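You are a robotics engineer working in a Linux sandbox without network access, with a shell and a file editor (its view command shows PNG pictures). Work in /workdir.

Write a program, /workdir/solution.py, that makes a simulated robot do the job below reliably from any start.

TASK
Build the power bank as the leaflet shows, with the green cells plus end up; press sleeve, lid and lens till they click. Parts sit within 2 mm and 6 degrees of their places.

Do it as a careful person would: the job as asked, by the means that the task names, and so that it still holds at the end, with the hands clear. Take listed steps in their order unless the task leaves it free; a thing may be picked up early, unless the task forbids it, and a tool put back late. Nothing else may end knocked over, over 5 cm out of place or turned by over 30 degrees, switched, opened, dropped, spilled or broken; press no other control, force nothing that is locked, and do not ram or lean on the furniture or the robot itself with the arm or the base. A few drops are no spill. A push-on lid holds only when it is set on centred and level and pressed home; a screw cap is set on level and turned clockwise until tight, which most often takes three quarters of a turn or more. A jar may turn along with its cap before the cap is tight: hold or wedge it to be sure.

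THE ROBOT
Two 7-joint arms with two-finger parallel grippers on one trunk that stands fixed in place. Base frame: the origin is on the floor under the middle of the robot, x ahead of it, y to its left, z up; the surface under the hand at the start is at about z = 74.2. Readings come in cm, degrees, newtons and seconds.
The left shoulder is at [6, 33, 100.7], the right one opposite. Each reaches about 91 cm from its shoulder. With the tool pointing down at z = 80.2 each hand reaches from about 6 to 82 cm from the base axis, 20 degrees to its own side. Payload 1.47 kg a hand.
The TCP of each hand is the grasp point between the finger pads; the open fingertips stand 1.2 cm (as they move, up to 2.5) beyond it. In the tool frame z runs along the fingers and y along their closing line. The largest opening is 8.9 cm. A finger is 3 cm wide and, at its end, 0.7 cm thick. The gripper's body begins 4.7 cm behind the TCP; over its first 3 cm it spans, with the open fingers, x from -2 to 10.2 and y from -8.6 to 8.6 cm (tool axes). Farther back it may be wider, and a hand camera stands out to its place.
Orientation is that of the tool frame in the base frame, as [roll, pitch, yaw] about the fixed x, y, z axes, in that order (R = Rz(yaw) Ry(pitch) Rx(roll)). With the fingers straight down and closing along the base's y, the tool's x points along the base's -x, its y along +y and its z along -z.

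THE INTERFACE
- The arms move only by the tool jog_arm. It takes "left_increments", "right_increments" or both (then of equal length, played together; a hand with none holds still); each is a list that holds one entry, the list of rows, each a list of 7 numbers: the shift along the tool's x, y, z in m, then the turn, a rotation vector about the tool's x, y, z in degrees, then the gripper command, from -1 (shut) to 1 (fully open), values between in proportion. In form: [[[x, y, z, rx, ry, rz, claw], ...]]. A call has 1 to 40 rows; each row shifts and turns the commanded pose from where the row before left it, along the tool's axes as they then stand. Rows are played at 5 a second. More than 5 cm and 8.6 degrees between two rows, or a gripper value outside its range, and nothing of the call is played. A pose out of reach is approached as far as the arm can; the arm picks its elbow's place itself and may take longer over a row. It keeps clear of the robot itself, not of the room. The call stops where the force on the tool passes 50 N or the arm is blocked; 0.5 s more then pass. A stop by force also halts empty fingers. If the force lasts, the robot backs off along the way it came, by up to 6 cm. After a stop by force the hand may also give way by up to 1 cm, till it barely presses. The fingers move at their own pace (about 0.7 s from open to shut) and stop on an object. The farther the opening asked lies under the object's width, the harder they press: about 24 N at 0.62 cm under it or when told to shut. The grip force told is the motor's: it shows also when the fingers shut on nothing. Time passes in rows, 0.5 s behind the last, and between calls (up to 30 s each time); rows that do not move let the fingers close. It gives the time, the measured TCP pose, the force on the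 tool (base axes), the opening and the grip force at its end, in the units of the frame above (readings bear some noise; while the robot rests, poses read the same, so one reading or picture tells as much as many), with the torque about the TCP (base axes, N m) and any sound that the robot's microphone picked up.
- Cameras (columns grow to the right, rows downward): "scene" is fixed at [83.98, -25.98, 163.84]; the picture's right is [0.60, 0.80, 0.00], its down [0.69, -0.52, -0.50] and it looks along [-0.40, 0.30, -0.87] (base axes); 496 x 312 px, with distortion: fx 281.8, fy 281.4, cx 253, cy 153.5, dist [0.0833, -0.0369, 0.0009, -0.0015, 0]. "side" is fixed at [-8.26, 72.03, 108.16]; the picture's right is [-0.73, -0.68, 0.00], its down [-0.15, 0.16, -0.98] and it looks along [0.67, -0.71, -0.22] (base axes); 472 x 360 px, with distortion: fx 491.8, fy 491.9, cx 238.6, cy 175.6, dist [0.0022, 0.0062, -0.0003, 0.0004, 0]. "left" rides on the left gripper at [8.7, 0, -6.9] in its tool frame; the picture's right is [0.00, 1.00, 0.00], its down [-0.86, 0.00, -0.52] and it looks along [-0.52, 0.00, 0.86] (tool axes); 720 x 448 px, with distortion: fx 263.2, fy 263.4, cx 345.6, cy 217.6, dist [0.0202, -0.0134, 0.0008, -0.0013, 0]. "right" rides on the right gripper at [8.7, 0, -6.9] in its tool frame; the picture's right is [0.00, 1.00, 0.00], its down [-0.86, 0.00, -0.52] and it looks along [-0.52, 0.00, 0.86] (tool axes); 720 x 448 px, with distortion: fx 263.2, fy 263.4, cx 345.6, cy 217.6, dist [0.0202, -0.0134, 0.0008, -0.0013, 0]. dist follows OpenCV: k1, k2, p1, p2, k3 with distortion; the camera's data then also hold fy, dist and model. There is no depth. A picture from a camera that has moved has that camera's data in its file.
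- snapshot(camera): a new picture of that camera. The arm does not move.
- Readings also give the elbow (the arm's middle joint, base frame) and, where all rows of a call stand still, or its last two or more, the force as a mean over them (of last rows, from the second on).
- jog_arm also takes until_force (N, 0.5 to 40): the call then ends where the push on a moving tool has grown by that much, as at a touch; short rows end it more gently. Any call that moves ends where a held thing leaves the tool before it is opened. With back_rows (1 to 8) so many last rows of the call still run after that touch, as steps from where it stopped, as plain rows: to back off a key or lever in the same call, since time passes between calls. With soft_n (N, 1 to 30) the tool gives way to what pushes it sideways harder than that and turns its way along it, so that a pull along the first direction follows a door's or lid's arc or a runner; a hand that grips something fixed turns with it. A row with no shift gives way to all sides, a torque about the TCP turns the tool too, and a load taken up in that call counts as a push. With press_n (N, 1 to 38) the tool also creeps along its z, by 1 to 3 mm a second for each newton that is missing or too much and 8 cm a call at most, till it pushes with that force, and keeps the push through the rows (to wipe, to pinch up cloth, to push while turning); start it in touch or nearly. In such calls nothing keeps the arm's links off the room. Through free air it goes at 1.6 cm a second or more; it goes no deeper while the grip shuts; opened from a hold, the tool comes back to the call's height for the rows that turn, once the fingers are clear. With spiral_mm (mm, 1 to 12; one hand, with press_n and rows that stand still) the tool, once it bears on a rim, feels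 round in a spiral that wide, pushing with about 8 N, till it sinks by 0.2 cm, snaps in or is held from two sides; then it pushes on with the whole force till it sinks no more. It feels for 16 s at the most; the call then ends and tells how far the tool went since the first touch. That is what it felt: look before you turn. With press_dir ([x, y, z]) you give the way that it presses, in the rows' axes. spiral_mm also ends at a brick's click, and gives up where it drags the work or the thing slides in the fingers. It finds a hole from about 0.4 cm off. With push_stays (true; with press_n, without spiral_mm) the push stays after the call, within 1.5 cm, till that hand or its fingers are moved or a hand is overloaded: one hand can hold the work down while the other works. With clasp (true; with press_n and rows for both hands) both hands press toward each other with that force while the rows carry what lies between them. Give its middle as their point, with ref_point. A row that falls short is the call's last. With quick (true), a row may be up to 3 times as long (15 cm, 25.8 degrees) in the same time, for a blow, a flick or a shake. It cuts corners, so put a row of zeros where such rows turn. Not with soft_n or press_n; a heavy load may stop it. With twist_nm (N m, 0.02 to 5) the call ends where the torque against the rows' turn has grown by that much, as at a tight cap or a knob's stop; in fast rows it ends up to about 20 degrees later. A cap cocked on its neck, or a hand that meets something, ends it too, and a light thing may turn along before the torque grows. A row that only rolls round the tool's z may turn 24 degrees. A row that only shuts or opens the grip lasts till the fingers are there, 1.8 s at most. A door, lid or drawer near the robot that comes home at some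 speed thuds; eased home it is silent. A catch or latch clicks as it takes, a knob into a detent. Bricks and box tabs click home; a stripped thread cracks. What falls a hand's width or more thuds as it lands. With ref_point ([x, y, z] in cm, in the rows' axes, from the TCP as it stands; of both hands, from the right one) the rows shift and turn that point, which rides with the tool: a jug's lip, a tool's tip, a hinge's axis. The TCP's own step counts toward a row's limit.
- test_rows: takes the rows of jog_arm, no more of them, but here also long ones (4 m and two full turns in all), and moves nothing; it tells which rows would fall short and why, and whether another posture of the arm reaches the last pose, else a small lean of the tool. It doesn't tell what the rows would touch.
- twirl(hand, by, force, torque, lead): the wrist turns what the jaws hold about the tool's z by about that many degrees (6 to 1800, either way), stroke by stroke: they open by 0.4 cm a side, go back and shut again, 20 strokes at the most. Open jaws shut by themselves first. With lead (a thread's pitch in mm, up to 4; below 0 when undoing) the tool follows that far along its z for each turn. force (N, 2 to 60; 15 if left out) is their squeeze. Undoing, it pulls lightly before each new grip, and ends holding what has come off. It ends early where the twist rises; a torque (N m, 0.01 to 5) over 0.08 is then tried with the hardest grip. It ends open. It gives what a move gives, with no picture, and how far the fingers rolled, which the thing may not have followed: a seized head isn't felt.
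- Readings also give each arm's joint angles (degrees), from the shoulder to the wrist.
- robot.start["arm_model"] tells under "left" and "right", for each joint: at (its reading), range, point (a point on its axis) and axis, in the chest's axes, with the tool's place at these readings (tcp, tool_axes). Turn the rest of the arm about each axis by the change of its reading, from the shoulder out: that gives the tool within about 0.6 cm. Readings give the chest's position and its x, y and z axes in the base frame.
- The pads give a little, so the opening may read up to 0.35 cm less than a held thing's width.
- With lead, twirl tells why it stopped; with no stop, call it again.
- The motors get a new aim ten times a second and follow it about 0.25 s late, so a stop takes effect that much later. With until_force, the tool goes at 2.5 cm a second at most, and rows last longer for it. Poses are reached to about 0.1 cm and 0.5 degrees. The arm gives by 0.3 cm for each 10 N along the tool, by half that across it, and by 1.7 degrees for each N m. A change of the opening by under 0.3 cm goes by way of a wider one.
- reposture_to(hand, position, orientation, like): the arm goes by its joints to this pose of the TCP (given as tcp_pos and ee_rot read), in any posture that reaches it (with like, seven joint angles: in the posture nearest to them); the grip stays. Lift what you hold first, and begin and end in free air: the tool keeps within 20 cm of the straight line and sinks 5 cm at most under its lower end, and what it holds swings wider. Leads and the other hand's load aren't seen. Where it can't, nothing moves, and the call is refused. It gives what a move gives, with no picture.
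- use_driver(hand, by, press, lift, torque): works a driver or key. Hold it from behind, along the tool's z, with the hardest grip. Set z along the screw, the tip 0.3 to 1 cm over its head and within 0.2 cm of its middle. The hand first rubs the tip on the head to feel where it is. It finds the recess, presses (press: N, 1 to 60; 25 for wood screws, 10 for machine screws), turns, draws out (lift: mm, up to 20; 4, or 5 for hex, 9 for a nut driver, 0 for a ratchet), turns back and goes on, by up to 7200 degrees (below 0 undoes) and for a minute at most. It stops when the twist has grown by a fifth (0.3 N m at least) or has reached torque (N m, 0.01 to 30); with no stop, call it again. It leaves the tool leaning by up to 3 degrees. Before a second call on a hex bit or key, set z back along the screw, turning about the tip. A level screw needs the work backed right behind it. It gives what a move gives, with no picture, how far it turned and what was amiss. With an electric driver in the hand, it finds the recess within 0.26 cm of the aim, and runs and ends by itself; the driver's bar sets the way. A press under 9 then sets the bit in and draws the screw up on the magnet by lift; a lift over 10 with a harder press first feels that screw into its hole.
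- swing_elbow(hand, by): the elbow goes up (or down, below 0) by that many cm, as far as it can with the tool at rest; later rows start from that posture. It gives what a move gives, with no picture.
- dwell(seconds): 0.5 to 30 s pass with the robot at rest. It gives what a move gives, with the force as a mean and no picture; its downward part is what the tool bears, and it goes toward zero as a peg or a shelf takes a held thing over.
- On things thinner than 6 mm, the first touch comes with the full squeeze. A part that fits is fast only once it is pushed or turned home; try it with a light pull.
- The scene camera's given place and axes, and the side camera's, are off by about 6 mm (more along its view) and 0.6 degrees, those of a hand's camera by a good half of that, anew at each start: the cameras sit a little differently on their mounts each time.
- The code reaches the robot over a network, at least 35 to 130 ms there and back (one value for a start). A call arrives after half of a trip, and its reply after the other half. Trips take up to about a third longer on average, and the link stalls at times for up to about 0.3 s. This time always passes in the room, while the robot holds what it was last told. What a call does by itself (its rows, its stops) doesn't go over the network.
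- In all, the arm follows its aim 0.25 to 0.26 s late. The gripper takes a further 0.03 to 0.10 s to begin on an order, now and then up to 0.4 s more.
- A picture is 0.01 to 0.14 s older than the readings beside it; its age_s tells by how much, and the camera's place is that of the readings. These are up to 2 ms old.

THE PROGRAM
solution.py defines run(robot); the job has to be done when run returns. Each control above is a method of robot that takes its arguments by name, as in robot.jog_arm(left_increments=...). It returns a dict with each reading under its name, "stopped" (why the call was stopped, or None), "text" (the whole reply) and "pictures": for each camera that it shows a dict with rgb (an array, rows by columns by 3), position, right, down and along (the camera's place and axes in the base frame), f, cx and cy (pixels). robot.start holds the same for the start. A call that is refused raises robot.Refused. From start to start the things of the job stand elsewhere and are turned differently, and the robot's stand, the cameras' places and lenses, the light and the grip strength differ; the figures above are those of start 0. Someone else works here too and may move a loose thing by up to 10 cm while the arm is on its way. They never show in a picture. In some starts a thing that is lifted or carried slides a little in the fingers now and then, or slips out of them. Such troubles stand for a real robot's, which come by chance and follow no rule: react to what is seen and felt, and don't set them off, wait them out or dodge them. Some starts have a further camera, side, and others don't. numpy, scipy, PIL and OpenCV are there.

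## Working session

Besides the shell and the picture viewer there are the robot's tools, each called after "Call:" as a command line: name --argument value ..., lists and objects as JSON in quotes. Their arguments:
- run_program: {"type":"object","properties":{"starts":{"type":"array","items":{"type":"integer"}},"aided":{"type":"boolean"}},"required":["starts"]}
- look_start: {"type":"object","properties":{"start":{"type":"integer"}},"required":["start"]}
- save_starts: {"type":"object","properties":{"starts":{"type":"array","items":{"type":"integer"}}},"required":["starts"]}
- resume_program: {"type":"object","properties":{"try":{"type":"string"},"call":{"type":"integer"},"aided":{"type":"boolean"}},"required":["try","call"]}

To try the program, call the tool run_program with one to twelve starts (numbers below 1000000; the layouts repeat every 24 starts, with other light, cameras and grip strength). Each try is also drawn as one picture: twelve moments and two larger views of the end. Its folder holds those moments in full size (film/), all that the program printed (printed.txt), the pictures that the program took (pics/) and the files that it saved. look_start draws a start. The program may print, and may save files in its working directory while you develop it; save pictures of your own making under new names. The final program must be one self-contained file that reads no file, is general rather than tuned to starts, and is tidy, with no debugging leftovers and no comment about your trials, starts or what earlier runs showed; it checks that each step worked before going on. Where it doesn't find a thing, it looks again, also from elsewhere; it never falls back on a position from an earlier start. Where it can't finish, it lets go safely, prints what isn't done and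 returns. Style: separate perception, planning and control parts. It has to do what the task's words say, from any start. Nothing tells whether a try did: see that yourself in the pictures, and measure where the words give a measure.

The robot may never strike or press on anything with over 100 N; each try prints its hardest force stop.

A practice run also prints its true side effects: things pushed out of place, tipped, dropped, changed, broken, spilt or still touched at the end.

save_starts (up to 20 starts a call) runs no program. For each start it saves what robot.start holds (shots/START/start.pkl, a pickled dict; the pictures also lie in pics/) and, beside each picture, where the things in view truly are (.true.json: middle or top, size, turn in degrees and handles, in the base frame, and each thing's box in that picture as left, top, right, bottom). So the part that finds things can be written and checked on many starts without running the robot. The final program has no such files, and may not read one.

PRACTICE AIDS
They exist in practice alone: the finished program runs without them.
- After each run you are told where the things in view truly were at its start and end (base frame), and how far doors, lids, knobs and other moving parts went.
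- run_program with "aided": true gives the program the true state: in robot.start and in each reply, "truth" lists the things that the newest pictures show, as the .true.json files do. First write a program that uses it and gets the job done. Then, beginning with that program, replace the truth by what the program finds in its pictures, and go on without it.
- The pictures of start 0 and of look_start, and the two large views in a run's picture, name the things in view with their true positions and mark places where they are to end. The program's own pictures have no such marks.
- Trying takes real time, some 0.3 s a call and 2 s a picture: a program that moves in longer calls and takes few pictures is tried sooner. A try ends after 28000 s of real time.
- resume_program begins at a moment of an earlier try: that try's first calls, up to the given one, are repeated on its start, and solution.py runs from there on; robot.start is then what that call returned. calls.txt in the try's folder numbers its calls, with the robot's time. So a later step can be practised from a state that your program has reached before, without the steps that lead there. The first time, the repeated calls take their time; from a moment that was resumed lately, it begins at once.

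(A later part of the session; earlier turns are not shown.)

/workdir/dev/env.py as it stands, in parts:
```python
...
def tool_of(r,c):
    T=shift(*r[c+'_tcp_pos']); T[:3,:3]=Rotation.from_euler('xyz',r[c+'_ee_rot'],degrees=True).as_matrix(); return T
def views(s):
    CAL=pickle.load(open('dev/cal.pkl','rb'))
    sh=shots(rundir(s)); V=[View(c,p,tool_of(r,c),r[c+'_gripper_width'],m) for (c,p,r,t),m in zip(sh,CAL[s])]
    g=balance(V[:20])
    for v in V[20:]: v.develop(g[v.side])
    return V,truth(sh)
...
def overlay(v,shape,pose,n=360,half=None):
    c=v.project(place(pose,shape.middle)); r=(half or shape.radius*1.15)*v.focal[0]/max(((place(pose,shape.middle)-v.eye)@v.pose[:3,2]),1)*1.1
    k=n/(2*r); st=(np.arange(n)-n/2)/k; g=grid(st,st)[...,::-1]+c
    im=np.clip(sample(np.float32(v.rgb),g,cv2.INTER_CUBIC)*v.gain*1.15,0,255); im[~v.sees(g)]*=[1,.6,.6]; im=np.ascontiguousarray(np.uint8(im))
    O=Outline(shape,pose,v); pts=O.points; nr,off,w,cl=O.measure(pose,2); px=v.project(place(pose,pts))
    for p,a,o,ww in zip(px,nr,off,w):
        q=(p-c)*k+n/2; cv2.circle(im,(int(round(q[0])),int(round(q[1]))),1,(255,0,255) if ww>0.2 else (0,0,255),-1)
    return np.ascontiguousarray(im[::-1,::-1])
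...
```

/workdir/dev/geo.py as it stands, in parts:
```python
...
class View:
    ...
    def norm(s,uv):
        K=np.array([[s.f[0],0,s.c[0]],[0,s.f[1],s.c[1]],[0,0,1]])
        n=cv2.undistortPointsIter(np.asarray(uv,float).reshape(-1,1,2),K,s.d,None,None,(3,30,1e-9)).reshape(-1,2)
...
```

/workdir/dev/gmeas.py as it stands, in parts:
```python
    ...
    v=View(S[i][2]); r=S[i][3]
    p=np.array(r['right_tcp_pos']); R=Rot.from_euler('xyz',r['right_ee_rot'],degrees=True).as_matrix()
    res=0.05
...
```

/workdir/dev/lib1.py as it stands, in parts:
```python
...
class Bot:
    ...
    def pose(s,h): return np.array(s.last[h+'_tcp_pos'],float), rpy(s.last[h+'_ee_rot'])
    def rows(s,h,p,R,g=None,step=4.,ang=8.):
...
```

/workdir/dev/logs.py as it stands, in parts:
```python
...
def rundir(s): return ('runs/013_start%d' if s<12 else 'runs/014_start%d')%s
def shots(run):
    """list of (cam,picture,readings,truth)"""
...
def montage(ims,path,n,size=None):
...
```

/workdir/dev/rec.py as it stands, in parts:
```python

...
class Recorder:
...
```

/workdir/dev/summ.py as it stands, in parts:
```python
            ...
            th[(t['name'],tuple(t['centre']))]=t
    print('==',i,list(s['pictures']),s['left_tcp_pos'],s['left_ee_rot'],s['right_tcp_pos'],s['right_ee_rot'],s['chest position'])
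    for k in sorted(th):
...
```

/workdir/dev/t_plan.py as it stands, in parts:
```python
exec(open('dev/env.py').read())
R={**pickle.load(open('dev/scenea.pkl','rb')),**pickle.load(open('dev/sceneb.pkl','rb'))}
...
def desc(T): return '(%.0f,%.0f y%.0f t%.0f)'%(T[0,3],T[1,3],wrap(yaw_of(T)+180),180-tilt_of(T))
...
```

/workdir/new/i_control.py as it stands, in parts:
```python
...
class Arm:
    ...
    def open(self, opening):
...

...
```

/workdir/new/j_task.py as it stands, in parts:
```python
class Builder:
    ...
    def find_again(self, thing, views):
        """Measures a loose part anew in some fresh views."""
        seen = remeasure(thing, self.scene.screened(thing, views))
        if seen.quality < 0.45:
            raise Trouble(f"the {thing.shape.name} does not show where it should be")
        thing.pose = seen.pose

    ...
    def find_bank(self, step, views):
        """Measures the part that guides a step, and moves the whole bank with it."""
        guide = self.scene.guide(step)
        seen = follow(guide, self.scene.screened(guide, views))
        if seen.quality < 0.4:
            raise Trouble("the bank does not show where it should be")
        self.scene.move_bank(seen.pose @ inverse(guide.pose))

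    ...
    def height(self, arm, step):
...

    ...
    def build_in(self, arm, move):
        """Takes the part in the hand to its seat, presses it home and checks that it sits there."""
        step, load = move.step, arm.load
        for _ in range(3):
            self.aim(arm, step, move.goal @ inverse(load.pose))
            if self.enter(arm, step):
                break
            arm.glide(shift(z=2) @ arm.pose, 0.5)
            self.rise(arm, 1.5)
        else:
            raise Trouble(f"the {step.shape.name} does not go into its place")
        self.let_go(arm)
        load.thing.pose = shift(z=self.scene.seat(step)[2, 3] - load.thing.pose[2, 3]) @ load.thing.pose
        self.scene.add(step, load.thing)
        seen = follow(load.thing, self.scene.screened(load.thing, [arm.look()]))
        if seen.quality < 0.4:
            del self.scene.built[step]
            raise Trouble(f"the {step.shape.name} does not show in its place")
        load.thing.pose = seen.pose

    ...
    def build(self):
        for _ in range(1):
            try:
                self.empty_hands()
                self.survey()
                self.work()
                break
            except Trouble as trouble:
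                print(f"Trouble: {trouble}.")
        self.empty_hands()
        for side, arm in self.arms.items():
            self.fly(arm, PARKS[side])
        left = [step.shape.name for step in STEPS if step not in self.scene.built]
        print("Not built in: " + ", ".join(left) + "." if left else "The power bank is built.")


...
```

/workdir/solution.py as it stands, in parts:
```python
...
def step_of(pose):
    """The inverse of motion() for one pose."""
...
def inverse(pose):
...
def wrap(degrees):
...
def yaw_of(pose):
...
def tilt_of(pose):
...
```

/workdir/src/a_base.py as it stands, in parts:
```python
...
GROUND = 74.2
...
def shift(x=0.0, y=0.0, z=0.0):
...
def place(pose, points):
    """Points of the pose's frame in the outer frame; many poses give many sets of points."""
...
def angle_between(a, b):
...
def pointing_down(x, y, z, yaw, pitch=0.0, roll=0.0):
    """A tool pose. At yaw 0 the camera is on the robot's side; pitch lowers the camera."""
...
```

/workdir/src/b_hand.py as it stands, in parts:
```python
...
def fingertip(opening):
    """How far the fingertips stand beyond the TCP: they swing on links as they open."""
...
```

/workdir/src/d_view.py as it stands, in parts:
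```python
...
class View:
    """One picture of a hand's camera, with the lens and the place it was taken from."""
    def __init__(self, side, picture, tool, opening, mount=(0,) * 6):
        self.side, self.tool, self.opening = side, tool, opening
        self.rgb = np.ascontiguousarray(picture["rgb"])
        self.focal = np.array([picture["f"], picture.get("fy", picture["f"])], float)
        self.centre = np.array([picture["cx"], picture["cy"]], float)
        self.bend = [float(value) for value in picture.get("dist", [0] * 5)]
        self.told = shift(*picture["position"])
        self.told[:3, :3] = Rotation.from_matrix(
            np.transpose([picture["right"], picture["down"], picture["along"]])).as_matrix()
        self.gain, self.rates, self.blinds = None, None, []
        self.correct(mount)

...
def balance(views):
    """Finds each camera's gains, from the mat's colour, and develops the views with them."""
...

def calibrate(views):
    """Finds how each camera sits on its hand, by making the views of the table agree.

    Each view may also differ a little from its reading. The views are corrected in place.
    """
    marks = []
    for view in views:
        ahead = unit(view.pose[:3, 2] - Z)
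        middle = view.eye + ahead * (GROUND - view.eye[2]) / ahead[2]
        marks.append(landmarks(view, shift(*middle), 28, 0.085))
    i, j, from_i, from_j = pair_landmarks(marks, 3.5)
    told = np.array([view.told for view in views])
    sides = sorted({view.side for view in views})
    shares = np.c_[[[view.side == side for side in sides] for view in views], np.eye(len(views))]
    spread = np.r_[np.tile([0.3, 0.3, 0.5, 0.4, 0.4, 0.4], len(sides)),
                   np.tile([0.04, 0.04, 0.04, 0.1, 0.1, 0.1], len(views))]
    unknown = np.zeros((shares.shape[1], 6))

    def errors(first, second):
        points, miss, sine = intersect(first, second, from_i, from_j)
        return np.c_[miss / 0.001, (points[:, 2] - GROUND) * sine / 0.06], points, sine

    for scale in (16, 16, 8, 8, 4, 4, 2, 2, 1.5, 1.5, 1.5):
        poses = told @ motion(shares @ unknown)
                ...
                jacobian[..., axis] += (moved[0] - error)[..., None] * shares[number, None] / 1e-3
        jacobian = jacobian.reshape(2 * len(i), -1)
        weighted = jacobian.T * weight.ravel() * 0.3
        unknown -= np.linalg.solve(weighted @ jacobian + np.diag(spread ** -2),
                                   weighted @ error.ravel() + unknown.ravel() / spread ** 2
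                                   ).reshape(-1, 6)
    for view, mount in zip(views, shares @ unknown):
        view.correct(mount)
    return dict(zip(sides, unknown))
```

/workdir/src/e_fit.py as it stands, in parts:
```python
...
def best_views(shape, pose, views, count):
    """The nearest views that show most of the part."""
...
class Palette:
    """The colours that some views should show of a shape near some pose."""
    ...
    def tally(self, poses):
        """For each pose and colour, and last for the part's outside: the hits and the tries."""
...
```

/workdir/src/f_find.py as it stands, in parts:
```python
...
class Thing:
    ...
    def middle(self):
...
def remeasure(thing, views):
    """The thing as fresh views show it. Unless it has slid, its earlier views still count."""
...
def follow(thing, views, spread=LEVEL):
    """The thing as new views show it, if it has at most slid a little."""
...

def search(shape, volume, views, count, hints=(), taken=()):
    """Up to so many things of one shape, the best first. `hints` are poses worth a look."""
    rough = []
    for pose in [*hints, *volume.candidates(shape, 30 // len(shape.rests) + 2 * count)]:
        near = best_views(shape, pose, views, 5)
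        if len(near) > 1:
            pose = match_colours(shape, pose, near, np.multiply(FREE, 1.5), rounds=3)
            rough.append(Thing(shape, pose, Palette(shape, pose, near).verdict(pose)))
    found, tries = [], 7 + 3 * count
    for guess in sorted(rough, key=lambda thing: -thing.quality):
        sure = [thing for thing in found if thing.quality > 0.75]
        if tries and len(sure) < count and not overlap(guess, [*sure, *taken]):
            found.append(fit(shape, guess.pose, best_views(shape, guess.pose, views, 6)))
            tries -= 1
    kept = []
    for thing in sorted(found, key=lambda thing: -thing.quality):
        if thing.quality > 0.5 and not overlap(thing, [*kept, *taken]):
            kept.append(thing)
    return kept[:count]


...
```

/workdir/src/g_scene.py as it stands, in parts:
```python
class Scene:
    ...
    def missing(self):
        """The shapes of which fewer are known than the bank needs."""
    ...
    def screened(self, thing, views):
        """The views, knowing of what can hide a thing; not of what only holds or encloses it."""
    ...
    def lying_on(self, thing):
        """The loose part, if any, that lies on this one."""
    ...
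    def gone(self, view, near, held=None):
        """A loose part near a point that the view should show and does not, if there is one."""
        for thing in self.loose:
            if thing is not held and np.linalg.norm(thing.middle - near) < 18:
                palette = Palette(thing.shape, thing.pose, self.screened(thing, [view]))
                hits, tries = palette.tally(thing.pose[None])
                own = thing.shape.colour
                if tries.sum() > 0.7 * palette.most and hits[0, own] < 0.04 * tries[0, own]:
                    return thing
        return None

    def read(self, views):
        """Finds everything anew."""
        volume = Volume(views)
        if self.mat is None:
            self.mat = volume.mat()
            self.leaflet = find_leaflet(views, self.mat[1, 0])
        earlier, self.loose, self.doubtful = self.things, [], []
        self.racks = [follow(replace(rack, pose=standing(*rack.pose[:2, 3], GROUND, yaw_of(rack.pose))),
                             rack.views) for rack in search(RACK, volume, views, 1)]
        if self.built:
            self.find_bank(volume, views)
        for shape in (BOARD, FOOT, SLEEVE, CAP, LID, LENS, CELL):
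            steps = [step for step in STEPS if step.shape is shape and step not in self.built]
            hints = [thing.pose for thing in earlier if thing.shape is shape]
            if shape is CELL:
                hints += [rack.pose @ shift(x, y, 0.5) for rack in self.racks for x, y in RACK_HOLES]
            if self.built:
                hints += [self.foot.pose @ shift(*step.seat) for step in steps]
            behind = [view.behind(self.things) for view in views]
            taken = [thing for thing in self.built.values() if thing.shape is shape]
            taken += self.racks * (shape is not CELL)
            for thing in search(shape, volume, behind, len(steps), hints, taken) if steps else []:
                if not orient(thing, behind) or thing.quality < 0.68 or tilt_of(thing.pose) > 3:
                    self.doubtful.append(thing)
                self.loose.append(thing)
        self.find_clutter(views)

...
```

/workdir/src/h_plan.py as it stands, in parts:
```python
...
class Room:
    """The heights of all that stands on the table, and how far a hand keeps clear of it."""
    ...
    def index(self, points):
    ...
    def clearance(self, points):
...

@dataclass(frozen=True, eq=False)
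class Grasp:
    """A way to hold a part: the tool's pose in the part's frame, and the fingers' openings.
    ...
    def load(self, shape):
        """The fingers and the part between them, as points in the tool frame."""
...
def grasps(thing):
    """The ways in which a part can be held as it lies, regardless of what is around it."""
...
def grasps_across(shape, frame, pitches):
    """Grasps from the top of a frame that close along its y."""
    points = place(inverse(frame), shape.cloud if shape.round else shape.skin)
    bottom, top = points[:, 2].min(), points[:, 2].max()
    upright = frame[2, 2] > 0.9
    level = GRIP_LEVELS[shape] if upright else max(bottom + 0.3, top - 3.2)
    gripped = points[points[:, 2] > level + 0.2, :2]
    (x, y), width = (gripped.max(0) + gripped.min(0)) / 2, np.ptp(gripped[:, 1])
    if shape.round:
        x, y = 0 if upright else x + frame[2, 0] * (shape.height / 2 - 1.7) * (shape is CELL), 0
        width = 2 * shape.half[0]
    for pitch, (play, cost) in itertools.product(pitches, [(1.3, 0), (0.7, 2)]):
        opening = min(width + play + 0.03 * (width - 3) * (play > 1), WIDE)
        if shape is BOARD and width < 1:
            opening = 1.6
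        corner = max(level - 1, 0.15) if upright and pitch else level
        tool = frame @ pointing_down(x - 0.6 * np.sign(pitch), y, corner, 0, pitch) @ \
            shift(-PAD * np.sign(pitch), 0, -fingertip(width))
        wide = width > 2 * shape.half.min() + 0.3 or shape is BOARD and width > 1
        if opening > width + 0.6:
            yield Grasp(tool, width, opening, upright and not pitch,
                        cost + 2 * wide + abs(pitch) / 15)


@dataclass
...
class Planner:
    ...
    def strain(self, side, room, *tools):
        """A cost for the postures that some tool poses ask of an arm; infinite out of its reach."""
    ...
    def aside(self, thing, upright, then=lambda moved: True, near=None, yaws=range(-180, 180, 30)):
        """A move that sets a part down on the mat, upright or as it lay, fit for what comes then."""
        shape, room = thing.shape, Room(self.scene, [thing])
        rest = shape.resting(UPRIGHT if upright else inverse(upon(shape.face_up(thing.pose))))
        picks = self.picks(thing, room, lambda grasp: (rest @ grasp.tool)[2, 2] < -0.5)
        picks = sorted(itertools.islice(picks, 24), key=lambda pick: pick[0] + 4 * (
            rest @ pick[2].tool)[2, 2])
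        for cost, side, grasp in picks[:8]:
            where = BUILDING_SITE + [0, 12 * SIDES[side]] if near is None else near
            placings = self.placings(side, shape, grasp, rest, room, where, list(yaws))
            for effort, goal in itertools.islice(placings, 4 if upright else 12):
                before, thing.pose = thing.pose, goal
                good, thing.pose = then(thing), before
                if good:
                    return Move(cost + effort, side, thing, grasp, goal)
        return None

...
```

```bash
cd /workdir; cat > dev/t_x.py <<'E'
import sys; 
src=open('dev/t_plan.py').read(); ims=[]
for ss in ('4','6','22'):
    sys.argv=['x','a',ss]; exec(src)
    b=[t for t in S.loose if t.shape is CELL][0]; print(b.pose[:3,3],b.pose[:3,2],S.lying_on(b))
    room=P.room(b); rows=[]
    for g in grasps(b):
        T=b.pose@g.tool
        if T[2,2]<-0.4 and g.opening>3: rows.append((desc(T),g.square,room.clearance(place(T,g.fingers)),room.clearance(place(T,Room.BODY)),round(place(T,Room.BODY)[:,2].min()-GROUND,1),round(float(P.strain('left',room,T)),1)))
    for r in rows:
        if r[4]>1.2: print(r)
    c=S.clutter[np.linalg.norm(S.clutter[:,:2]-b.middle[:2],axis=1)<5]; print('clutter top',c[:,2].max())
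    V,T=views(int(ss)); ims+=[overlay(v,CELL,b.pose,300,half=8) for v in best_views(CELL,b.pose,V,4)]
montage(ims,'dev/x.png',4)
E
OMP_NUM_THREADS=1 python dev/t_x.py | cut -c1-200
```

```text
4 4s/1 v0 foot l(66,15 y53 t0)~(39,9 y-90 t0) c0.0 o6.1; NONE green cell
[45.23 39.06 74.66] [-0.05  0.84  0.54] None
('(45,46 y115 t57)', True, 0, 0, np.float64(3.8), 0.0)
('(45,46 y137 t57)', True, 0, 0, np.float64(3.7), 0.0)
('(45,46 y153 t57)', True, 0, 0, np.float64(3.1), 0.0)
('(45,46 y164 t57)', True, 0, 0, np.float64(2.8), 0.0)
('(45,46 y174 t57)', True, 0, 0, np.float64(2.8), 0.0)
('(45,46 y-178 t57)', True, 0, 0, np.float64(3.0), 0.0)
('(45,46 y-170 t57)', True, 0, 0, np.float64(2.7), 0.0)
('(45,46 y-161 t57)', True, 0, 0, np.float64(2.3), 0.0)
('(45,46 y-16 t57)', True, 0, 0, np.float64(1.6), 0.0)
('(45,46 y-6 t57)', True, 0, 0, np.float64(2.6), 0.0)
('(45,46 y2 t57)', True, 0, 0, np.float64(3.0), 0.0)
('(45,46 y10 t57)', True, 0, 0, np.float64(2.8), 0.0)
('(45,46 y19 t57)', True, 0, 0, np.float64(2.8), 0.0)
('(45,46 y30 t57)', True, 0, 0, np.float64(3.0), 0.6)
('(45,46 y44 t57)', True, 0, 0, np.float64(3.5), inf)
('(45,46 y63 t57)', True, 0, 0, np.float64(3.7), inf)
('(45,46 y88 t57)', True, 0, 0, np.float64(3.9), 0.0)
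('(45,42 y94 t33)', np.False_, 0, 1.5, np.float64(3.7), 0.0)
('(45,42 y94 t45)', np.False_, 0, 0, np.float64(1.5), 0.0)
('(45,42 y94 t21)', np.False_, 0, 1.5, np.float64(6.3), 0.0)
('(45,42 y94 t8)', np.False_, 0, 1.5, np.float64(9.2), 0.0)
('(45,42 y94 t2)', np.False_, 0, 1.5, np.float64(9.7), 0.0)
('(45,43 y94 t12)', np.False_, 0, 1.5, np.float64(9.5), 0.0)
('(45,43 y94 t22)', np.False_, 0, 1.5, np.float64(9.1), 0.0)
('(45,42 y-86 t33)', np.False_, 0, 1.5, np.float64(7.3), 0.0)
('(45,42 y-86 t21)', np.False_, 0, 1.5, np.float64(8.1), 0.0)
('(45,42 y-86 t45)', np.False_, 0, 1.5, np.float64(6.5), 0.0)
('(45,42 y-86 t8)', np.False_, 0, 1.5, np.float64(9.2), 0.0)
('(45,42 y-86 t58)', np.False_, 0, 1.5, np.float64(4.1), 0.0)
('(45,42 y-86 t2)', np.False_, 0, 1.5, np.float64(9.7), 0.0)
('(45,43 y-86 t12)', np.False_, 0, 0.5, np.float64(9.1), 0.0)
('(45,43 y-86 t22)', np.False_, 0, 0, np.float64(7.0), 0.0)
clutter top 77.53333333333329
6 3s/1 v0 foot l(46,3 y175 t0)~(44,0 y-90 t0) c0.0 o6.1; NONE green cell
[47.52 33.92 74.77] [0.14 0.92 0.37] None
('(48,38 y81 t22)', np.False_, 0, 1.5, np.float64(5.5), 0.0)
('(48,38 y81 t34)', np.False_, 0, 1.5, np.float64(3.2), 0.0)
('(48,37 y81 t10)', np.False_, 0, 1.5, np.float64(8.1), 0.0)
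('(48,38 y81 t3)', np.False_, 0, 1.5, np.float64(8.9), 0.0)
('(48,38 y81 t13)', np.False_, 0, 1.5, np.float64(8.7), 0.0)
('(48,39 y81 t23)', np.False_, 0, 1.5, np.float64(8.2), 0.0)
('(48,39 y81 t33)', np.False_, 0, 1.5, np.float64(7.6), 0.0)
('(48,38 y-99 t22)', np.False_, 0, 1.5, np.float64(7.5), 0.0)
('(48,37 y-99 t10)', np.False_, 0, 1.5, np.float64(8.2), 0.0)
('(48,38 y-99 t34)', np.False_, 0, 1.5, np.float64(7.0), 0.0)
('(48,38 y-99 t3)', np.False_, 0, 1.5, np.float64(8.9), 0.0)
('(48,37 y-99 t47)', np.False_, 0, 1.5, np.float64(5.5), 0.0)
('(48,38 y-99 t13)', np.False_, 0, 1.5, np.float64(8.1), 0.0)
('(48,37 y-99 t57)', np.False_, 0, 1.5, np.float64(3.6), 0.0)
('(48,39 y-99 t23)', np.False_, 0, 1.5, np.float64(6.1), 0.0)
('(48,39 y-99 t33)', np.False_, 0, 1.5, np.float64(3.9), 0.0)
clutter top 77.53333333333329
22 9s/2 v2 foot r(69,-3 y114 t0)~(44,-6 y-90 t0) c0.0 o6.1;  cell l(70,36 y98 t45)~(44,22 y-62 t45) c4.8 o3.1; NONE green cell
[52.48 29.09 74.58] [-0.03  0.87  0.49] None
('(52,36 y121 t61)', True, 0, 0, np.float64(2.6), 0.0)
('(52,36 y142 t61)', True, 0, 0, np.float64(2.7), 0.0)
('(52,36 y156 t61)', True, 0, 0, np.float64(2.2), 0.0)
('(52,36 y167 t61)', True, 0, 0, np.float64(1.9), 0.0)
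('(52,36 y175 t61)', True, 0, 0, np.float64(1.9), 0.0)
('(52,36 y-178 t61)', True, 0, 0, np.float64(2.2), 0.0)
('(52,36 y-170 t61)', True, 0, 0, np.float64(1.8), 0.0)
('(52,36 y-5 t61)', True, 0, 0, np.float64(1.8), 0.0)
('(52,36 y2 t61)', True, 0, 0, np.float64(2.2), 0.0)
('(52,36 y10 t61)', True, 0, 0, np.float64(1.9), 0.0)
('(52,36 y18 t61)', True, 0, 0, np.float64(1.9), 0.0)
('(52,36 y28 t61)', True, 0, 0, np.float64(2.2), 2.0)
('(52,36 y42 t61)', True, 0, 0, np.float64(2.7), inf)
('(52,36 y63 t61)', True, 0, 0, np.float64(2.6), 1.6)
('(52,36 y92 t61)', True, 0, 0, np.float64(2.9), 0.0)
('(52,32 y92 t29)', np.False_, 0, 1.5, np.float64(4.2), 0.0)
('(52,32 y92 t41)', np.False_, 0, 0, np.float64(1.9), 0.0)
('(52,32 y92 t17)', np.False_, 0, 1.5, np.float64(6.9), 0.0)
('(52,32 y92 t4)', np.False_, 0, 1.5, np.float64(9.1), 0.0)
('(52,33 y92 t6)', np.False_, 0, 1.5, np.float64(9.3), 0.0)
('(52,33 y92 t16)', np.False_, 0, 1.5, np.float64(9.0), 0.0)
('(52,34 y92 t26)', np.False_, 0, 1.5, np.float64(8.5), 0.0)
('(52,32 y-88 t29)', np.False_, 0, 1.5, np.float64(7.2), 0.0)
('(52,32 y-88 t17)', np.False_, 0, 1.5, np.float64(8.0), 0.0)
('(52,32 y-88 t41)', np.False_, 0, 1.5, np.float64(6.8), 0.0)
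('(52,32 y-88 t4)', np.False_, 0, 1.5, np.float64(9.1), 0.0)
('(52,32 y-88 t54)', np.False_, 0, 1.5, np.float64(4.5), 0.0)
('(52,33 y-88 t6)', np.False_, 0, 1.5, np.float64(9.2), 0.0)
('(52,31 y-88 t64)', np.False_, 0, 0.375, np.float64(2.6), 0.0)
('(52,33 y-88 t16)', np.False_, 0, 1.5, np.float64(8.0), 0.0)
('(52,34 y-88 t26)', np.False_, 0, 1.5, np.float64(5.9), 0.0)
clutter top 77.53333333333329
```

View /workdir/dev/x.png

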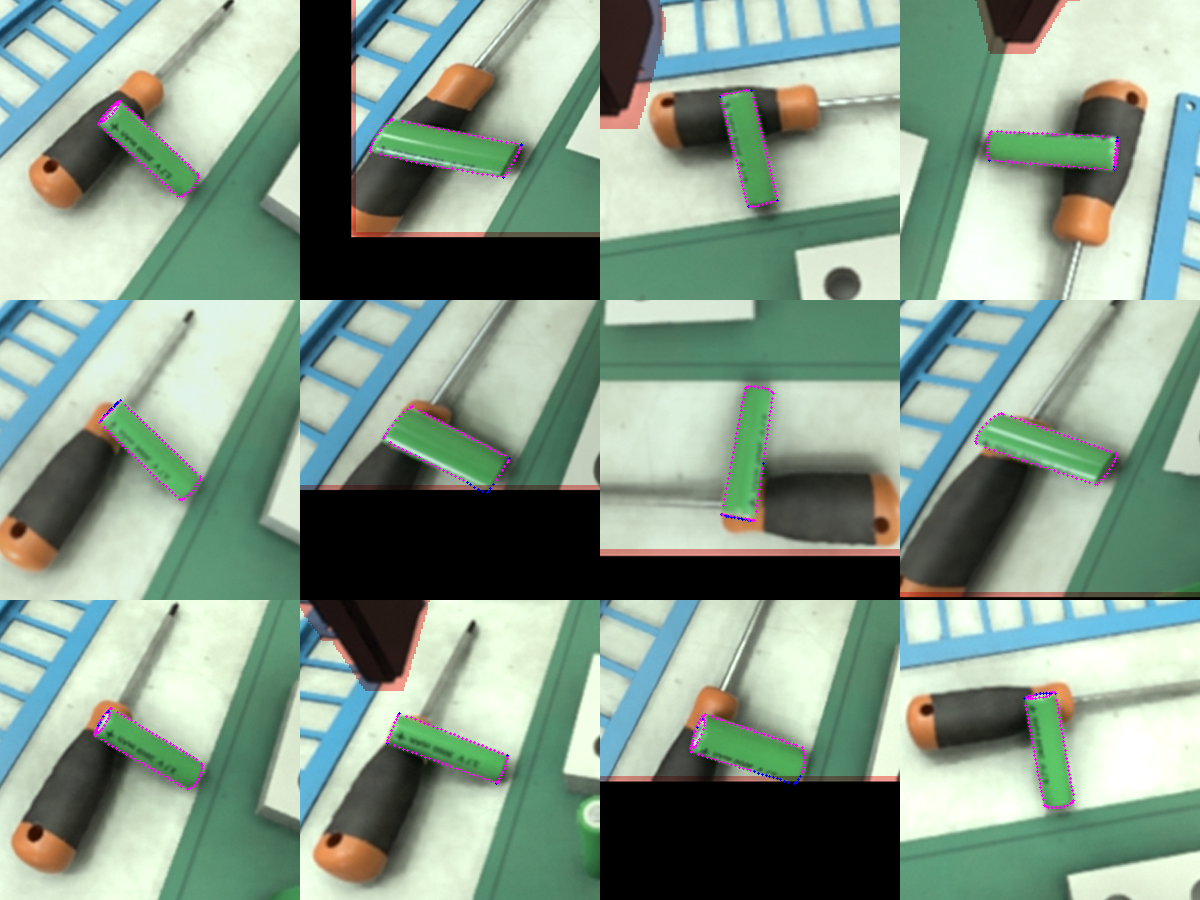

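```bash
cd /workdir; python - <<'E'
f='src/h_plan.py'
s=open(f).read()
a=s.index('    if shape.round:\n        x, y = 0 if upright'); b=s.index('@dataclass\nclass Move')
s=s[:a]+'''    if shape.round:
        y, width = 0, 2 * shape.half[0]
    openings = [1.6] if width < 1 else [min(width + 1.2 + 0.04 * width, WIDE), width + 0.7]
    offsets = np.multiply(frame[2, 0], (1.5, 0, -1.5)) if shape is CELL and not upright else [0]
    wide = width > 2 * shape.half.min() + 0.3
    for pitch, (tight, opening), (rank, offset) in itertools.product(
            pitches, enumerate(openings), enumerate(offsets)):
        corner = max(level - 1, 0.15) if upright and pitch else level
        tool = frame @ pointing_down(x + offset - 0.6 * np.sign(pitch), y, corner, 0, pitch) @ \\
            shift(-PAD * np.sign(pitch), 0, -fingertip(width))
        if width + 0.6 < opening <= WIDE:
            yield Grasp(tool, width, opening, bool(upright and not pitch),
                        2 * tight + 2 * wide + rank / 2 + abs(pitch) / 15)


'''+s[b:]
s=s.replace('''        picks = sorted(itertools.islice(picks, 24), key=lambda pick: pick[0] + 4 * (
            rest @ pick[2].tool)[2, 2])''','''        picks = sorted(itertools.islice(picks, 24),
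                       key=lambda pick: pick[0] + 8 * (rest @ pick[2].tool)[2, 2] ** 1)''').replace(' ** 1)',')')
open(f,'w').write(s)
E
cat > /tmp/p.sh <<'E'
export OMP_NUM_THREADS=1 OPENBLAS_NUM_THREADS=1
(python dev/t_plan.py a 2 3 4 5 6 8 > /tmp/a.txt 2>&1 & python dev/t_plan.py b 9 17 22 23 >/tmp/b.txt 2>&1; wait); cat /tmp/a.txt /tmp/b.txt | sed 's/ o[36].1//g; s/foot [lr]([^)]*)/foot/'
E
bash /tmp/p.sh
```

```text
2 8s/2 v2 foot~(44,-3 y-90 t0) c0.0;  cell l(75,16 y12 t12)~(40,13 y-97 t12) c2.7;  cell l(40,10 y83 t35)~(40,14 y83 t55) c3.6
3 40s/11 v1 foot~(55,-7 y-90 t0) c1.1;  cell l(78,14 y161 t12)~(57,9 y15 t12) c1.6;  cell r(76,-5 y-157 t12)~(63,-15 y45 t12) c2.2;  cell l(63,41 y-160 t0)~(56,8 y12 t0) c0.0;  cell l(55,8 y-168 t45)~(56,10 y-48 t45) c4.8; lid r(76,-12 y-168 t12)~(49,5 y90 t12) c3.6 o8.9
4 8s/1 v0 foot~(39,9 y-90 t0) c0.0;  cell l(45,40 y-86 t12)~(53,10 y48 t45) c5.9
5 13s/2 v2 foot~(49,-1 y-90 t0) c0.0;  cell l(70,15 y3 t19)~(51,12 y-179 t25) c2.9;  cell l(47,12 y-179 t45)~(50,14 y-89 t45) c4.5; leeve l(73,6 y26 t12)~(49,13 y0 t12) c1.0 o6.8
6 11s/2 v1 foot~(44,0 y-90 t0) c0.0;  cell l(48,34 y81 t10)~(43,12 y170 t12) c2.0;  cell l(40,12 y-10 t35)~(40,14 y110 t55) c5.8
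8 13s/2 v2 foot~(50,8 y-90 t0) c0.0;  cell l(72,44 y92 t0)~(42,18 y177 t0) c0.0;  cell l(43,18 y-3 t35)~(44,20 y87 t55) c4.7; board l(51,-4 y15 t21)~(43,21 y30 t0) c1.2 o1.6; lid l(72,6 y155 t12)~(63,5 y90 t12) c2.8 o8.9
9 17s/5 v0 foot~(46,-8 y90 t0) c0.0;  cell l(73,12 y19 t0)> c3.6;  cell l(59,34 y60 t45)~(47,23 y-146 t45) c3.9
17 13s/2 v0 foot~(57,-4 y-90 t0) c0.0;  cell l(40,16 y-6 t35)~(63,14 y61 t55) c5.2; cap l(69,1 y167 t0)> c2.5; lid r(74,-8 y-100 t12)~(57,-18 y60 t12) c1.8 o6.8
22 14s/3 v2 foot~(44,-6 y-90 t0) c0.0;  cell l(70,36 y98 t45)~(44,22 y-62 t45) c4.8;  cell l(52,31 y-88 t16)~(47,21 y45 t45) c7.1
23 16s/4 v1 foot~(49,16 y-90 t0) c0.0;  cell l(81,13 y-157 t25)~(59,9 y75 t25) c1.9;  cell l(72,42 y86 t0)~(59,9 y-157 t0) c1.0;  cell l(58,9 y-157 t55)~(57,7 y53 t35) c9.2; leeve l(74,9 y173 t12)~(54,3 y-180 t12) c0.8 o6.8
```

```bash
cd /workdir; mv new/*.py src/; rmdir new; cat > dev/trace.py <<'E'


# ---- dev trace ----
import time as _t, traceback as _tb
np.set_printoptions(precision=2, suppress=True, linewidth=200)
_log=[None]; _R=[None]; _t0=_t.time()
def T(*a):
    if _log[0] is None: _log[0]=open('trace.txt','w')
    print('#%d'%(_R[0].n if _R[0] else 0),*a,file=_log[0],flush=True)
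_KEY={'foot':'foot','green cell':'green cell','cap':'cap','board':'board','sleeve':'sleeve','lid':'lid','lens':'lens','cells':'green cell'}
def _terr(shape,pose):
    tr=_R[0].truth
    if not tr or shape.name not in _KEY or shape is CELL_PACK: return ''
    c=place(pose,shape.middle); C=[t for t in tr if _KEY[shape.name] in t['name']]
    if not C: return 'notruth'
    t=min(C,key=lambda t:np.linalg.norm(c-t['centre'])); ey=wrap(yaw_of(pose)-t['yaw'])
    if shape is CAP: ey=wrap(2*ey)/2
    return 'err%s y%.1f t%.1f/%d'%(c-t['centre'],0 if shape.round else ey,tilt_of(pose),t['tilt'])
def _desc(P): return '(%.1f,%.1f,%.1f y%.0f t%.0f)'%(P[0,3],P[1,3],P[2,3],wrap(yaw_of(P)+180),180-tilt_of(P))
def _wrap(owner,name,after=None,before=None):
    f=getattr(owner,name) if owner else globals()[name]
    def g(*a,**k):
        if before: before(*a,**k)
        r=f(*a,**k)
        if after: after(r,*a,**k)
        return r
    setattr(owner,name,g) if owner else globals().__setitem__(name,g)
_wrap(Builder,'carry_out',before=lambda s,m:T('MOVE',m.thing.shape.name,m.side,_desc(m.thing.pose@m.grasp.tool),'>' if m.step else '~',_desc(m.goal@m.grasp.tool),'c%.1f o%.1f cpu%.0f wall%.0f'%(m.cost,m.grasp.opening,_t.process_time(),_t.time()-_t0)))
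_wrap(Scene,'read',after=lambda r,s,v:T('READ',len(v),'missing',[m.name for m in s.missing()],'built',len(s.built),'doubt',[m.shape.name for m in s.doubtful],' '.join('%s%.2f'%(t.shape.name[-4:],t.quality) for t in s.loose)))
_wrap(None,'remeasure',after=lambda r,t,v:T('  remeasure q%.2f'%r.quality,'d',r.middle-t.middle,_terr(t.shape,r.pose)))
_wrap(None,'seen_in_hand',after=lambda r,s,e,v:T('  inhand q%.2f'%r[1],'d',r[0][:3,3]-e[:3,3],step_of(r[0]@inverse(e))[3:],_terr(s,v.tool@r[0])))
_inrem=[0]
_wrap(None,'follow',after=lambda r,t,v,*a:T('  follow',t.shape.name,'q%.2f'%r.quality,'d',r.middle-t.middle,'%.1f'%wrap(yaw_of(r.pose)-yaw_of(t.pose)),_terr(t.shape,r.pose)) if not any(f.name in('remeasure','read') for f in _tb.extract_stack()) else None)
_wrap(Arm,'shut',after=lambda r,s:T('  shut',s.opening))
_wrap(Arm,'align',after=lambda r,s,g,p,t:T('  align miss',(place(g,p)-place(s.pose,p))[:2],'ang %.2f'%angle_between(g,s.pose)) if t<0.1 else None)
_wrap(Arm,'sink',before=lambda s,*a:setattr(s,'_z',s.pose.copy()),after=lambda r,s,d,st,t:T('  sink %.2f went %.2f'%(d,s._z[2,3]-s.pose[2,3]),'lat',(s.pose@(s.load.pose if s.load else np.eye(4))-s._z@(s.load.pose if s.load else np.eye(4)))[:2,3],'F',s.force,'STOP' if r else '','click' if s.clicked else ''))
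_wrap(Builder,'enter',after=lambda r,s,a,st:T('  ENTER',r,'h %.2f'%s.height(a,st)))
_wrap(Trouble,'__init__',before=lambda s,*a:T('TROUBLE',*a))
_run=run
def run(robot):
    _R[0]=robot=Recorder(robot)
    try: _run(robot)
    finally: T('END cpu%.0f wall%.0f'%(_t.process_time(),_t.time()-_t0))
E
cat > build.sh <<'E'
#!/bin/bash
# ./build.sh        -> final solution.py ;  ./build.sh dev [extra.py] -> with recorder and trace
cd /workdir; cat src/[a-z]_*.py > solution.py
if [ "$1" = dev ]; then cat dev/rec.py dev/trace.py $2 >> solution.py; fi
python -c "import ast;ast.parse(open('solution.py').read())" && wc -l solution.py
E
chmod +x build.sh; ./build.sh dev; python -c "exec(open('solution.py').read())"; python -m pyflakes solution.py 2>&1 | head
```

```text
2111 solution.py
python3.13: No module named pyflakes
```

Call:
run_program --starts '[0]' --aided true

```text
start 0: the program ran to its end; ended at 144 s after 66 calls; force stops 0; side effects: none; picture: runs/015_start0/film.png
truly, at the start (base frame, cm): power bank foot middle [38.9, 12.3, 76.0], turned 82.0 degrees; green cell middle [60.4, 30.2, 77.4], turned -48.0 degrees; green cell middle [38.8, 28.2, 77.4], turned 45.0 degrees; green cell middle [40.8, -4.2, 77.4], turned -129.0 degrees; green cell middle [58.9, 26.4, 77.4], turned 90.0 degrees; green cell middle [66.0, 18.5, 77.4], turned -149.0 degrees; green cell middle [56.7, -14.2, 77.4], turned -176.0 degrees; yellow contact cap middle [61.3, 9.6, 74.9], turned 73.0 degrees; green charger board middle [53.4, -21.6, 74.8], turned -118.0 degrees; blue sleeve middle [37.0, -12.4, 78.0], turned -7.0 degrees; white top lid middle [65.4, -19.3, 74.7], turned -100.0 degrees; orange torch lens middle [51.3, -4.2, 74.9], turned -53.0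 degrees; rusty cell middle [49.1, 18.1, 77.9], turned -90.0 degrees; rusty cell middle [53.9, 22.9, 77.9], turned -90.0 degrees; cell rack middle [51.5, 20.5, 75.3], turned -90.0 degrees; cross screwdriver middle [49.5, 40.0, 75.5], turned 0.0 degrees
truly, at the end (base frame, cm): power bank foot middle [34.3, 19.2, 76.0], turned 84.0 degrees; green cell middle [60.4, 30.2, 77.4], turned -48.0 degrees; green cell middle [38.8, 28.2, 77.4], turned 45.0 degrees; green cell middle [40.8, -4.2, 77.4], turned -129.0 degrees; green cell middle [58.9, 26.4, 77.4], turned 90.0 degrees; green cell middle [66.0, 18.5, 77.4], turned -149.0 degrees; green cell middle [56.7, -14.2, 77.4], turned -176.0 degrees; yellow contact cap middle [61.3, 9.6, 74.9], turned 73.0 degrees; green charger board middle [53.4, -21.6, 74.8], turned -118.0 degrees; blue sleeve middle [37.0, -12.4, 78.0], turned -7.0 degrees; white top lid middle [65.4, -19.3, 74.7], turned -100.0 degrees; orange torch lens middle [51.3, -4.2, 74.9], turned -53.0 degrees; parts stand middle [43.5, -25.0, 74.8], turned -90.0 degrees; cross screwdriver middle [49.5, 40.0, 75.5], turned 0.0 degrees; blue face plate middle [49.5, 52.0, 74.6], turned 0.0 degrees; rusty cell middle [53.9, 22.9, 77.9], turned -90.0 degrees
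Trouble: the fingers did not close on the foot as they should.
Not built in: foot, green cell, green cell, green cell, green cell, green cell, green cell, cap, board, sleeve, lid, lens.
```

```bash
cd /workdir; cat runs/015_start0/trace.txt; tail -22 runs/015_start0/calls.txt | cut -c1-170; cat > dev/txt.py <<'E'
import sys; sys.path.insert(0,'dev')
from logs import *
L=load(sys.argv[1],False)
for i in range(int(sys.argv[2]),min(int(sys.argv[3])+1,len(L))):
    n,k,r=L[i]
    if not isinstance(r,dict): print(i,n,r); continue
    h='left' if 'left_increments' in k or k.get('hand')=='left' or k.get('camera')=='left' else 'right'
    ex=[l[:150] for l in r['text'].split('\n') if not l.startswith(('left_','right_','chest','clock','truth','hardest','stops so')) and 'joints allow' not in l]
    tr=[(t['centre'],t['yaw'],t['tilt']) for t in r.get('truth') or [] if len(sys.argv)>4 and sys.argv[4] in t['name']]
    print(i,n,h[0],r.get('clock'),r.get(h+'_tcp_pos'),r.get(h+'_ee_rot'),r.get(h+'_force'),r.get(h+'_gripper_width'),{a:b for a,b in k.items() if a in('until_force','press_n','spiral_mm')},ex if n!='snapshot' else '',tr or '')
E
python dev/txt.py runs/015_start0 50 66 foot
```

```text
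#42 READ 20 missing [] built 0 doubt ['lens'] oard0.84 foot0.90 eeve0.93 cap0.92 lid0.96 lens0.89 cell0.91 cell0.85 cell0.84 cell0.83 cell0.83 cell0.82
#51 READ 24 missing [] built 0 doubt [] oard0.86 foot0.91 eeve0.95 cap0.94 lid0.96 lens0.92 cell0.92 cell0.87 cell0.84 cell0.84 cell0.83 cell0.82
#51 MOVE foot left (38.9,12.3,78.4 y81 t0) ~ (38.7,6.7,78.4 y-90 t0) c0.0 o6.1 cpu61 wall130
#55   remeasure q0.92 d [-0.01 -0.   -0.  ] err[ 0.    0.02 -0.02] y-0.7 t0.4/0
#56   sink 6.18 went 6.17 lat [0.01 0.03] F [-0.3 -0.3  0.7]  
#57   remeasure q0.48 d [-0.  0. -0.] err[ 4.6  -6.88 -0.02] y-2.7 t0.5/0
#60   align miss [-0.03  0.02] ang 0.13
#61   sink 2.72 went 2.80 lat [-0.06  0.05] F [-0.5 -0.6 -0.5]  
#62   shut 0.0
#62 TROUBLE the fingers did not close on the foot as they should
#66 END cpu62 wall149
45 83.0 s snapshot
46 86.8 s reposture_to
47 86.9 s snapshot
48 89.2 s reposture_to
49 89.3 s snapshot
50 93.5 s reposture_to
51 93.5 s snapshot
52 118.1 s jog_arm
53 124.6 s reposture_to
54 127.1 s reposture_to
55 127.2 s snapshot
56 130.5 s jog_arm
57 130.6 s snapshot
58 131.7 s jog_arm
59 132.5 s jog_arm
60 133.3 s jog_arm
61 136.1 s jog_arm
62 137.6 s jog_arm
63 138.9 s jog_arm
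64 140.3 s jog_arm
65 141.1 s reposture_to
66 143.6 s reposture_to
50 reposture_to r 93.5 [48.52, -7.51, 87.39] [-180.0, 10.0, -130.0] [-0.1, 0.8, -0.2] 8.86 {} [] [([38.9, 12.3, 76.0], 82.0, 0)]
51 snapshot r None None None None None {}  [([38.9, 12.3, 76.0], 82.0, 0)]
52 jog_arm l 118.1 [38.01, 39.98, 104.0] [-179.9, 0.0, -150.1] [-0.2, -0.1, -0.5] 6.07 {} [] [([38.9, 12.3, 76.0], 82.0, 0)]
53 reposture_to r 124.6 [38.03, -24.08, 104.04] [-180.0, 0.0, 150.2] [0.3, 0.2, 0.4] 8.86 {} [] [([38.9, 12.3, 76.0], 82.0, 0)]
54 reposture_to l 127.1 [38.92, 12.26, 87.27] [-179.6, 0.1, -98.5] [0.4, -0.5, 0.2] 6.07 {} [] [([38.9, 12.3, 76.0], 82.0, 0)]
55 snapshot l None None None None None {}  [([38.9, 12.3, 76.0], 82.0, 0)]
56 jog_arm l 130.5 [38.93, 12.29, 81.1] [-179.6, 0.1, -98.6] [-0.3, -0.3, 0.7] 6.07 {'until_force': 5} [] [([34.3, 19.2, 76.0], 84.0, 0)]
57 snapshot l None None None None None {}  [([34.3, 19.2, 76.0], 84.0, 0)]
58 jog_arm l 131.7 [38.93, 12.29, 81.1] [-179.5, 0.1, -98.6] [0.5, 0.0, 0.1] 6.07 {} [] [([34.3, 19.2, 76.0], 84.0, 0)]
59 jog_arm l 132.5 [38.82, 12.37, 81.11] [-179.5, 0.1, -98.6] [-0.1, 0.2, -0.5] 6.07 {} [] [([34.3, 19.2, 76.0], 84.0, 0)]
60 jog_arm l 133.3 [38.91, 12.3, 81.09] [-179.5, 0.1, -98.6] [0.8, 0.0, 0.4] 6.07 {} [] [([34.3, 19.2, 76.0], 84.0, 0)]
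61 jog_arm l 136.1 [38.85, 12.35, 78.29] [-179.6, 0.1, -98.6] [-0.5, -0.6, -0.5] 6.07 {'until_force': 4} [] [([34.3, 19.2, 76.0], 84.0, 0)]
62 jog_arm l 137.6 [38.93, 12.32, 78.31] [-179.6, 0.1, -98.6] [-0.6, 0.8, 0.1] 0.0 {} [] [([34.3, 19.2, 76.0], 84.0, 0)]
63 jog_arm l 138.9 [38.93, 12.32, 78.31] [-179.6, 0.1, -98.6] [0.1, -0.4, 0.3] 0.81 {} [] [([34.3, 19.2, 76.0], 84.0, 0)]
64 jog_arm l 140.3 [38.87, 12.35, 87.48] [-179.5, 0.0, -98.6] [0.8, -1.0, -1.6] 0.81 {} [] [([34.3, 19.2, 76.0], 84.0, 0)]
65 reposture_to r 141.1 [38.02, -24.07, 104.02] [-180.0, -0.1, 150.2] [0.2, -0.2, 0.4] 8.86 {} [] [([34.3, 19.2, 76.0], 84.0, 0)]
66 reposture_to l 143.6 [37.97, 40.04, 104.0] [179.9, 0.2, -149.9] [-0.4, -0.6, 0.0] 0.81 {} [] [([34.3, 19.2, 76.0], 84.0, 0)]
```

```bash
cd /workdir; cat > dev/t_x.py <<'E'
exec(open('dev/env.py').read())
src=open('src/d_view.py').read(); a=src.index('def calibrate')
exec(src[a:].replace('return dict(zip(sides, unknown))','return unknown').replace('[0.04, 0.04, 0.04, 0.1, 0.1, 0.1]','[0.1, 0.1, 0.1, 0.3, 0.3, 0.3]'))
for s in (0,5):
    sh=shots(rundir(s)); V=[View(c,p,tool_of(r,c),r[c+'_gripper_width']) for (c,p,r,t) in sh]; balance(V)
    # camera place told with the picture vs tool reading
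    d=np.array([step_of(inverse(v.tool)@v.told) for v in V if v.side=='right']); print('cam in tool std',d.std(0).round(3))
    u=calibrate(V); print(u[:2]); print('per view std',u[2:].std(0).round(3),'mad',(1.48*np.median(np.abs(u[2:]-np.median(u[2:],0)),0)).round(3))
L=load('runs/015_start0',False)
for i in range(54,67):
    n,k,r=L[i]
    if n=='jog_arm':
        rows=np.array(k['left_increments'][0]); print(i,(rows.sum(0)[:6]*[100,100,100,1,1,1]).round(3),r['left_tcp_pos'],r['left_joint angles'],r['left_elbow'])
    if n=='snapshot': print(i,r['pictures']['left']['position'],r['pictures']['left'].get('age_s'))
print([l[2]['right_tcp_pos'] for l in L[53:65] if 'right_tcp_pos' in l[2]])
E
python dev/t_x.py
```

```text
cam in tool std [0.05 0.04 0.03 0.05 0.07 0.04]
[[-0.16  0.03  0.14 -0.31  0.3   0.36]
 [-0.01  0.16 -0.32 -0.12  0.05 -0.05]]
per view std [0.04 0.03 0.03 0.05 0.08 0.06] mad [0.03 0.03 0.03 0.05 0.06 0.05]
cam in tool std [0.06 0.04 0.03 0.06 0.07 0.04]
[[ 0.07  0.12  0.16 -0.18 -0.09  0.24]
 [ 0.1  -0.21 -0.27  0.39  0.14 -0.13]]
per view std [0.03 0.03 0.04 0.06 0.06 0.08] mad [0.02 0.03 0.03 0.06 0.04 0.04]
55 [37.58  3.71 94.17] 0.069
56 [ 0.01  0.04  6.18 -0.    0.   -0.  ] [38.93, 12.29, 81.1] [16.2, 0.9, 16.0, 145.5, -0.9, 33.4, -65.6] [10.74, 30.07, 130.07]
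57 [37.59  3.74 87.99] 0.078
58 [-0.02  0.05 -0.   -0.    0.   -0.  ] [38.93, 12.29, 81.1] [16.2, 0.8, 16.0, 145.5, -0.9, 33.3, -65.6] [10.74, 30.07, 130.07]
59 [-0.02  0.05 -0.   -0.    0.    0.  ] [38.82, 12.37, 81.11] [16.2, 0.7, 16.0, 145.7, -0.8, 33.3, -65.7] [10.73, 30.25, 130.2]
60 [ 0.04 -0.07  0.   -0.    0.    0.  ] [38.91, 12.3, 81.09] [16.2, 0.8, 16.0, 145.5, -0.9, 33.3, -65.6] [10.73, 30.25, 130.2]
61 [ 0.01  0.02  2.72 -0.    0.    0.  ] [38.85, 12.35, 78.29] [16.3, 5.5, 15.5, 146.3, -3.7, 28.1, -63.6] [13.14, 29.58, 129.45]
62 [0. 0. 0. 0. 0. 0.] [38.93, 12.32, 78.31] [16.3, 5.7, 15.5, 146.1, -3.7, 28.1, -63.5] [13.14, 29.58, 129.45]
63 [0. 0. 0. 0. 0. 0.] [38.93, 12.32, 78.31] [16.3, 5.7, 15.5, 146.1, -3.7, 28.1, -63.5] [13.14, 29.58, 129.45]
64 [-0.02 -0.06 -9.18 -0.    0.   -0.  ] [38.87, 12.35, 87.48] [16.4, -8.4, 15.8, 142.3, 2.9, 45.3, -68.6] [6.23, 31.54, 130.37]
[[38.03, -24.08, 104.04], [38.03, -24.08, 104.01], [38.02, -24.07, 104.02], [38.02, -24.07, 104.02], [38.02, -24.07, 104.02], [38.02, -24.07, 104.02], [38.02, -24.07, 104.02], [38.02, -24.07, 104.02], [38.02, -24.07, 104.02], [38.03, -24.07, 104.02]]
```

```bash
cd /workdir; python - <<'E'
def sub(f,a,b,c=1):
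    s=open(f).read(); assert a in s,(f,a); open(f,'w').write(s.replace(a,b,c))
f='src/j_task.py'
sub(f,'''        seen = remeasure(thing, self.scene.screened(thing, views))
        if seen.quality < 0.45:''','''        views = self.scene.screened(thing, views)
        seen = remeasure(thing, views)
        if seen.quality < 0.45 or refuted(seen, views[-1]):''')
sub(f,'''        seen = follow(guide, self.scene.screened(guide, views))
        if seen.quality < 0.4:''','''        views = self.scene.screened(guide, views)
        seen = follow(guide, views)
        if seen.quality < 0.4 or refuted(seen, views[-1]):''')
sub(f,'for _ in range(1):','for _ in range(3):')
sub('src/f_find.py','''def search(''','''def refuted(thing, view):
    """Whether a view shows a good part of a thing's place, and none of its colour there."""
    palette = Palette(thing.shape, thing.pose, [view])
    hits, tries = (row[0] for row in palette.tally(thing.pose[None]))
    return tries.sum() > 0.3 * palette.most and hits[1:-1].sum() < 0.25 * tries[1:-1].sum()


def search(''')
s=open('src/g_scene.py').read()
a=s.index('        for thing in self.loose:\n            if thing is not held'); b=s.index('    def read(')
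s=s[:a]+'''        for thing in self.loose:
            if thing is not held and np.linalg.norm(thing.middle - near) < 18 and \\
                    refuted(thing, self.screened(thing, [view])[0], 0.7, 0.06):
                return thing
        return None

'''+s[b:]
open('src/g_scene.py','w').write(s)
sub('src/f_find.py','''def refuted(thing, view):
    """Whether a view shows a good part of a thing's place, and none of its colour there."""''','''def refuted(thing, view, shown=0.3, matching=0.25):
    """Whether a view shows so much of a thing's place, and next to none of its colours there."""''')
sub('src/f_find.py','tries.sum() > 0.3 * palette.most and hits[1:-1].sum() < 0.25 * tries[1:-1].sum()','tries.sum() > shown * palette.most and hits[1:-1].sum() < matching * tries[1:-1].sum()')
E
./build.sh dev
```

```text
2117 solution.py
```

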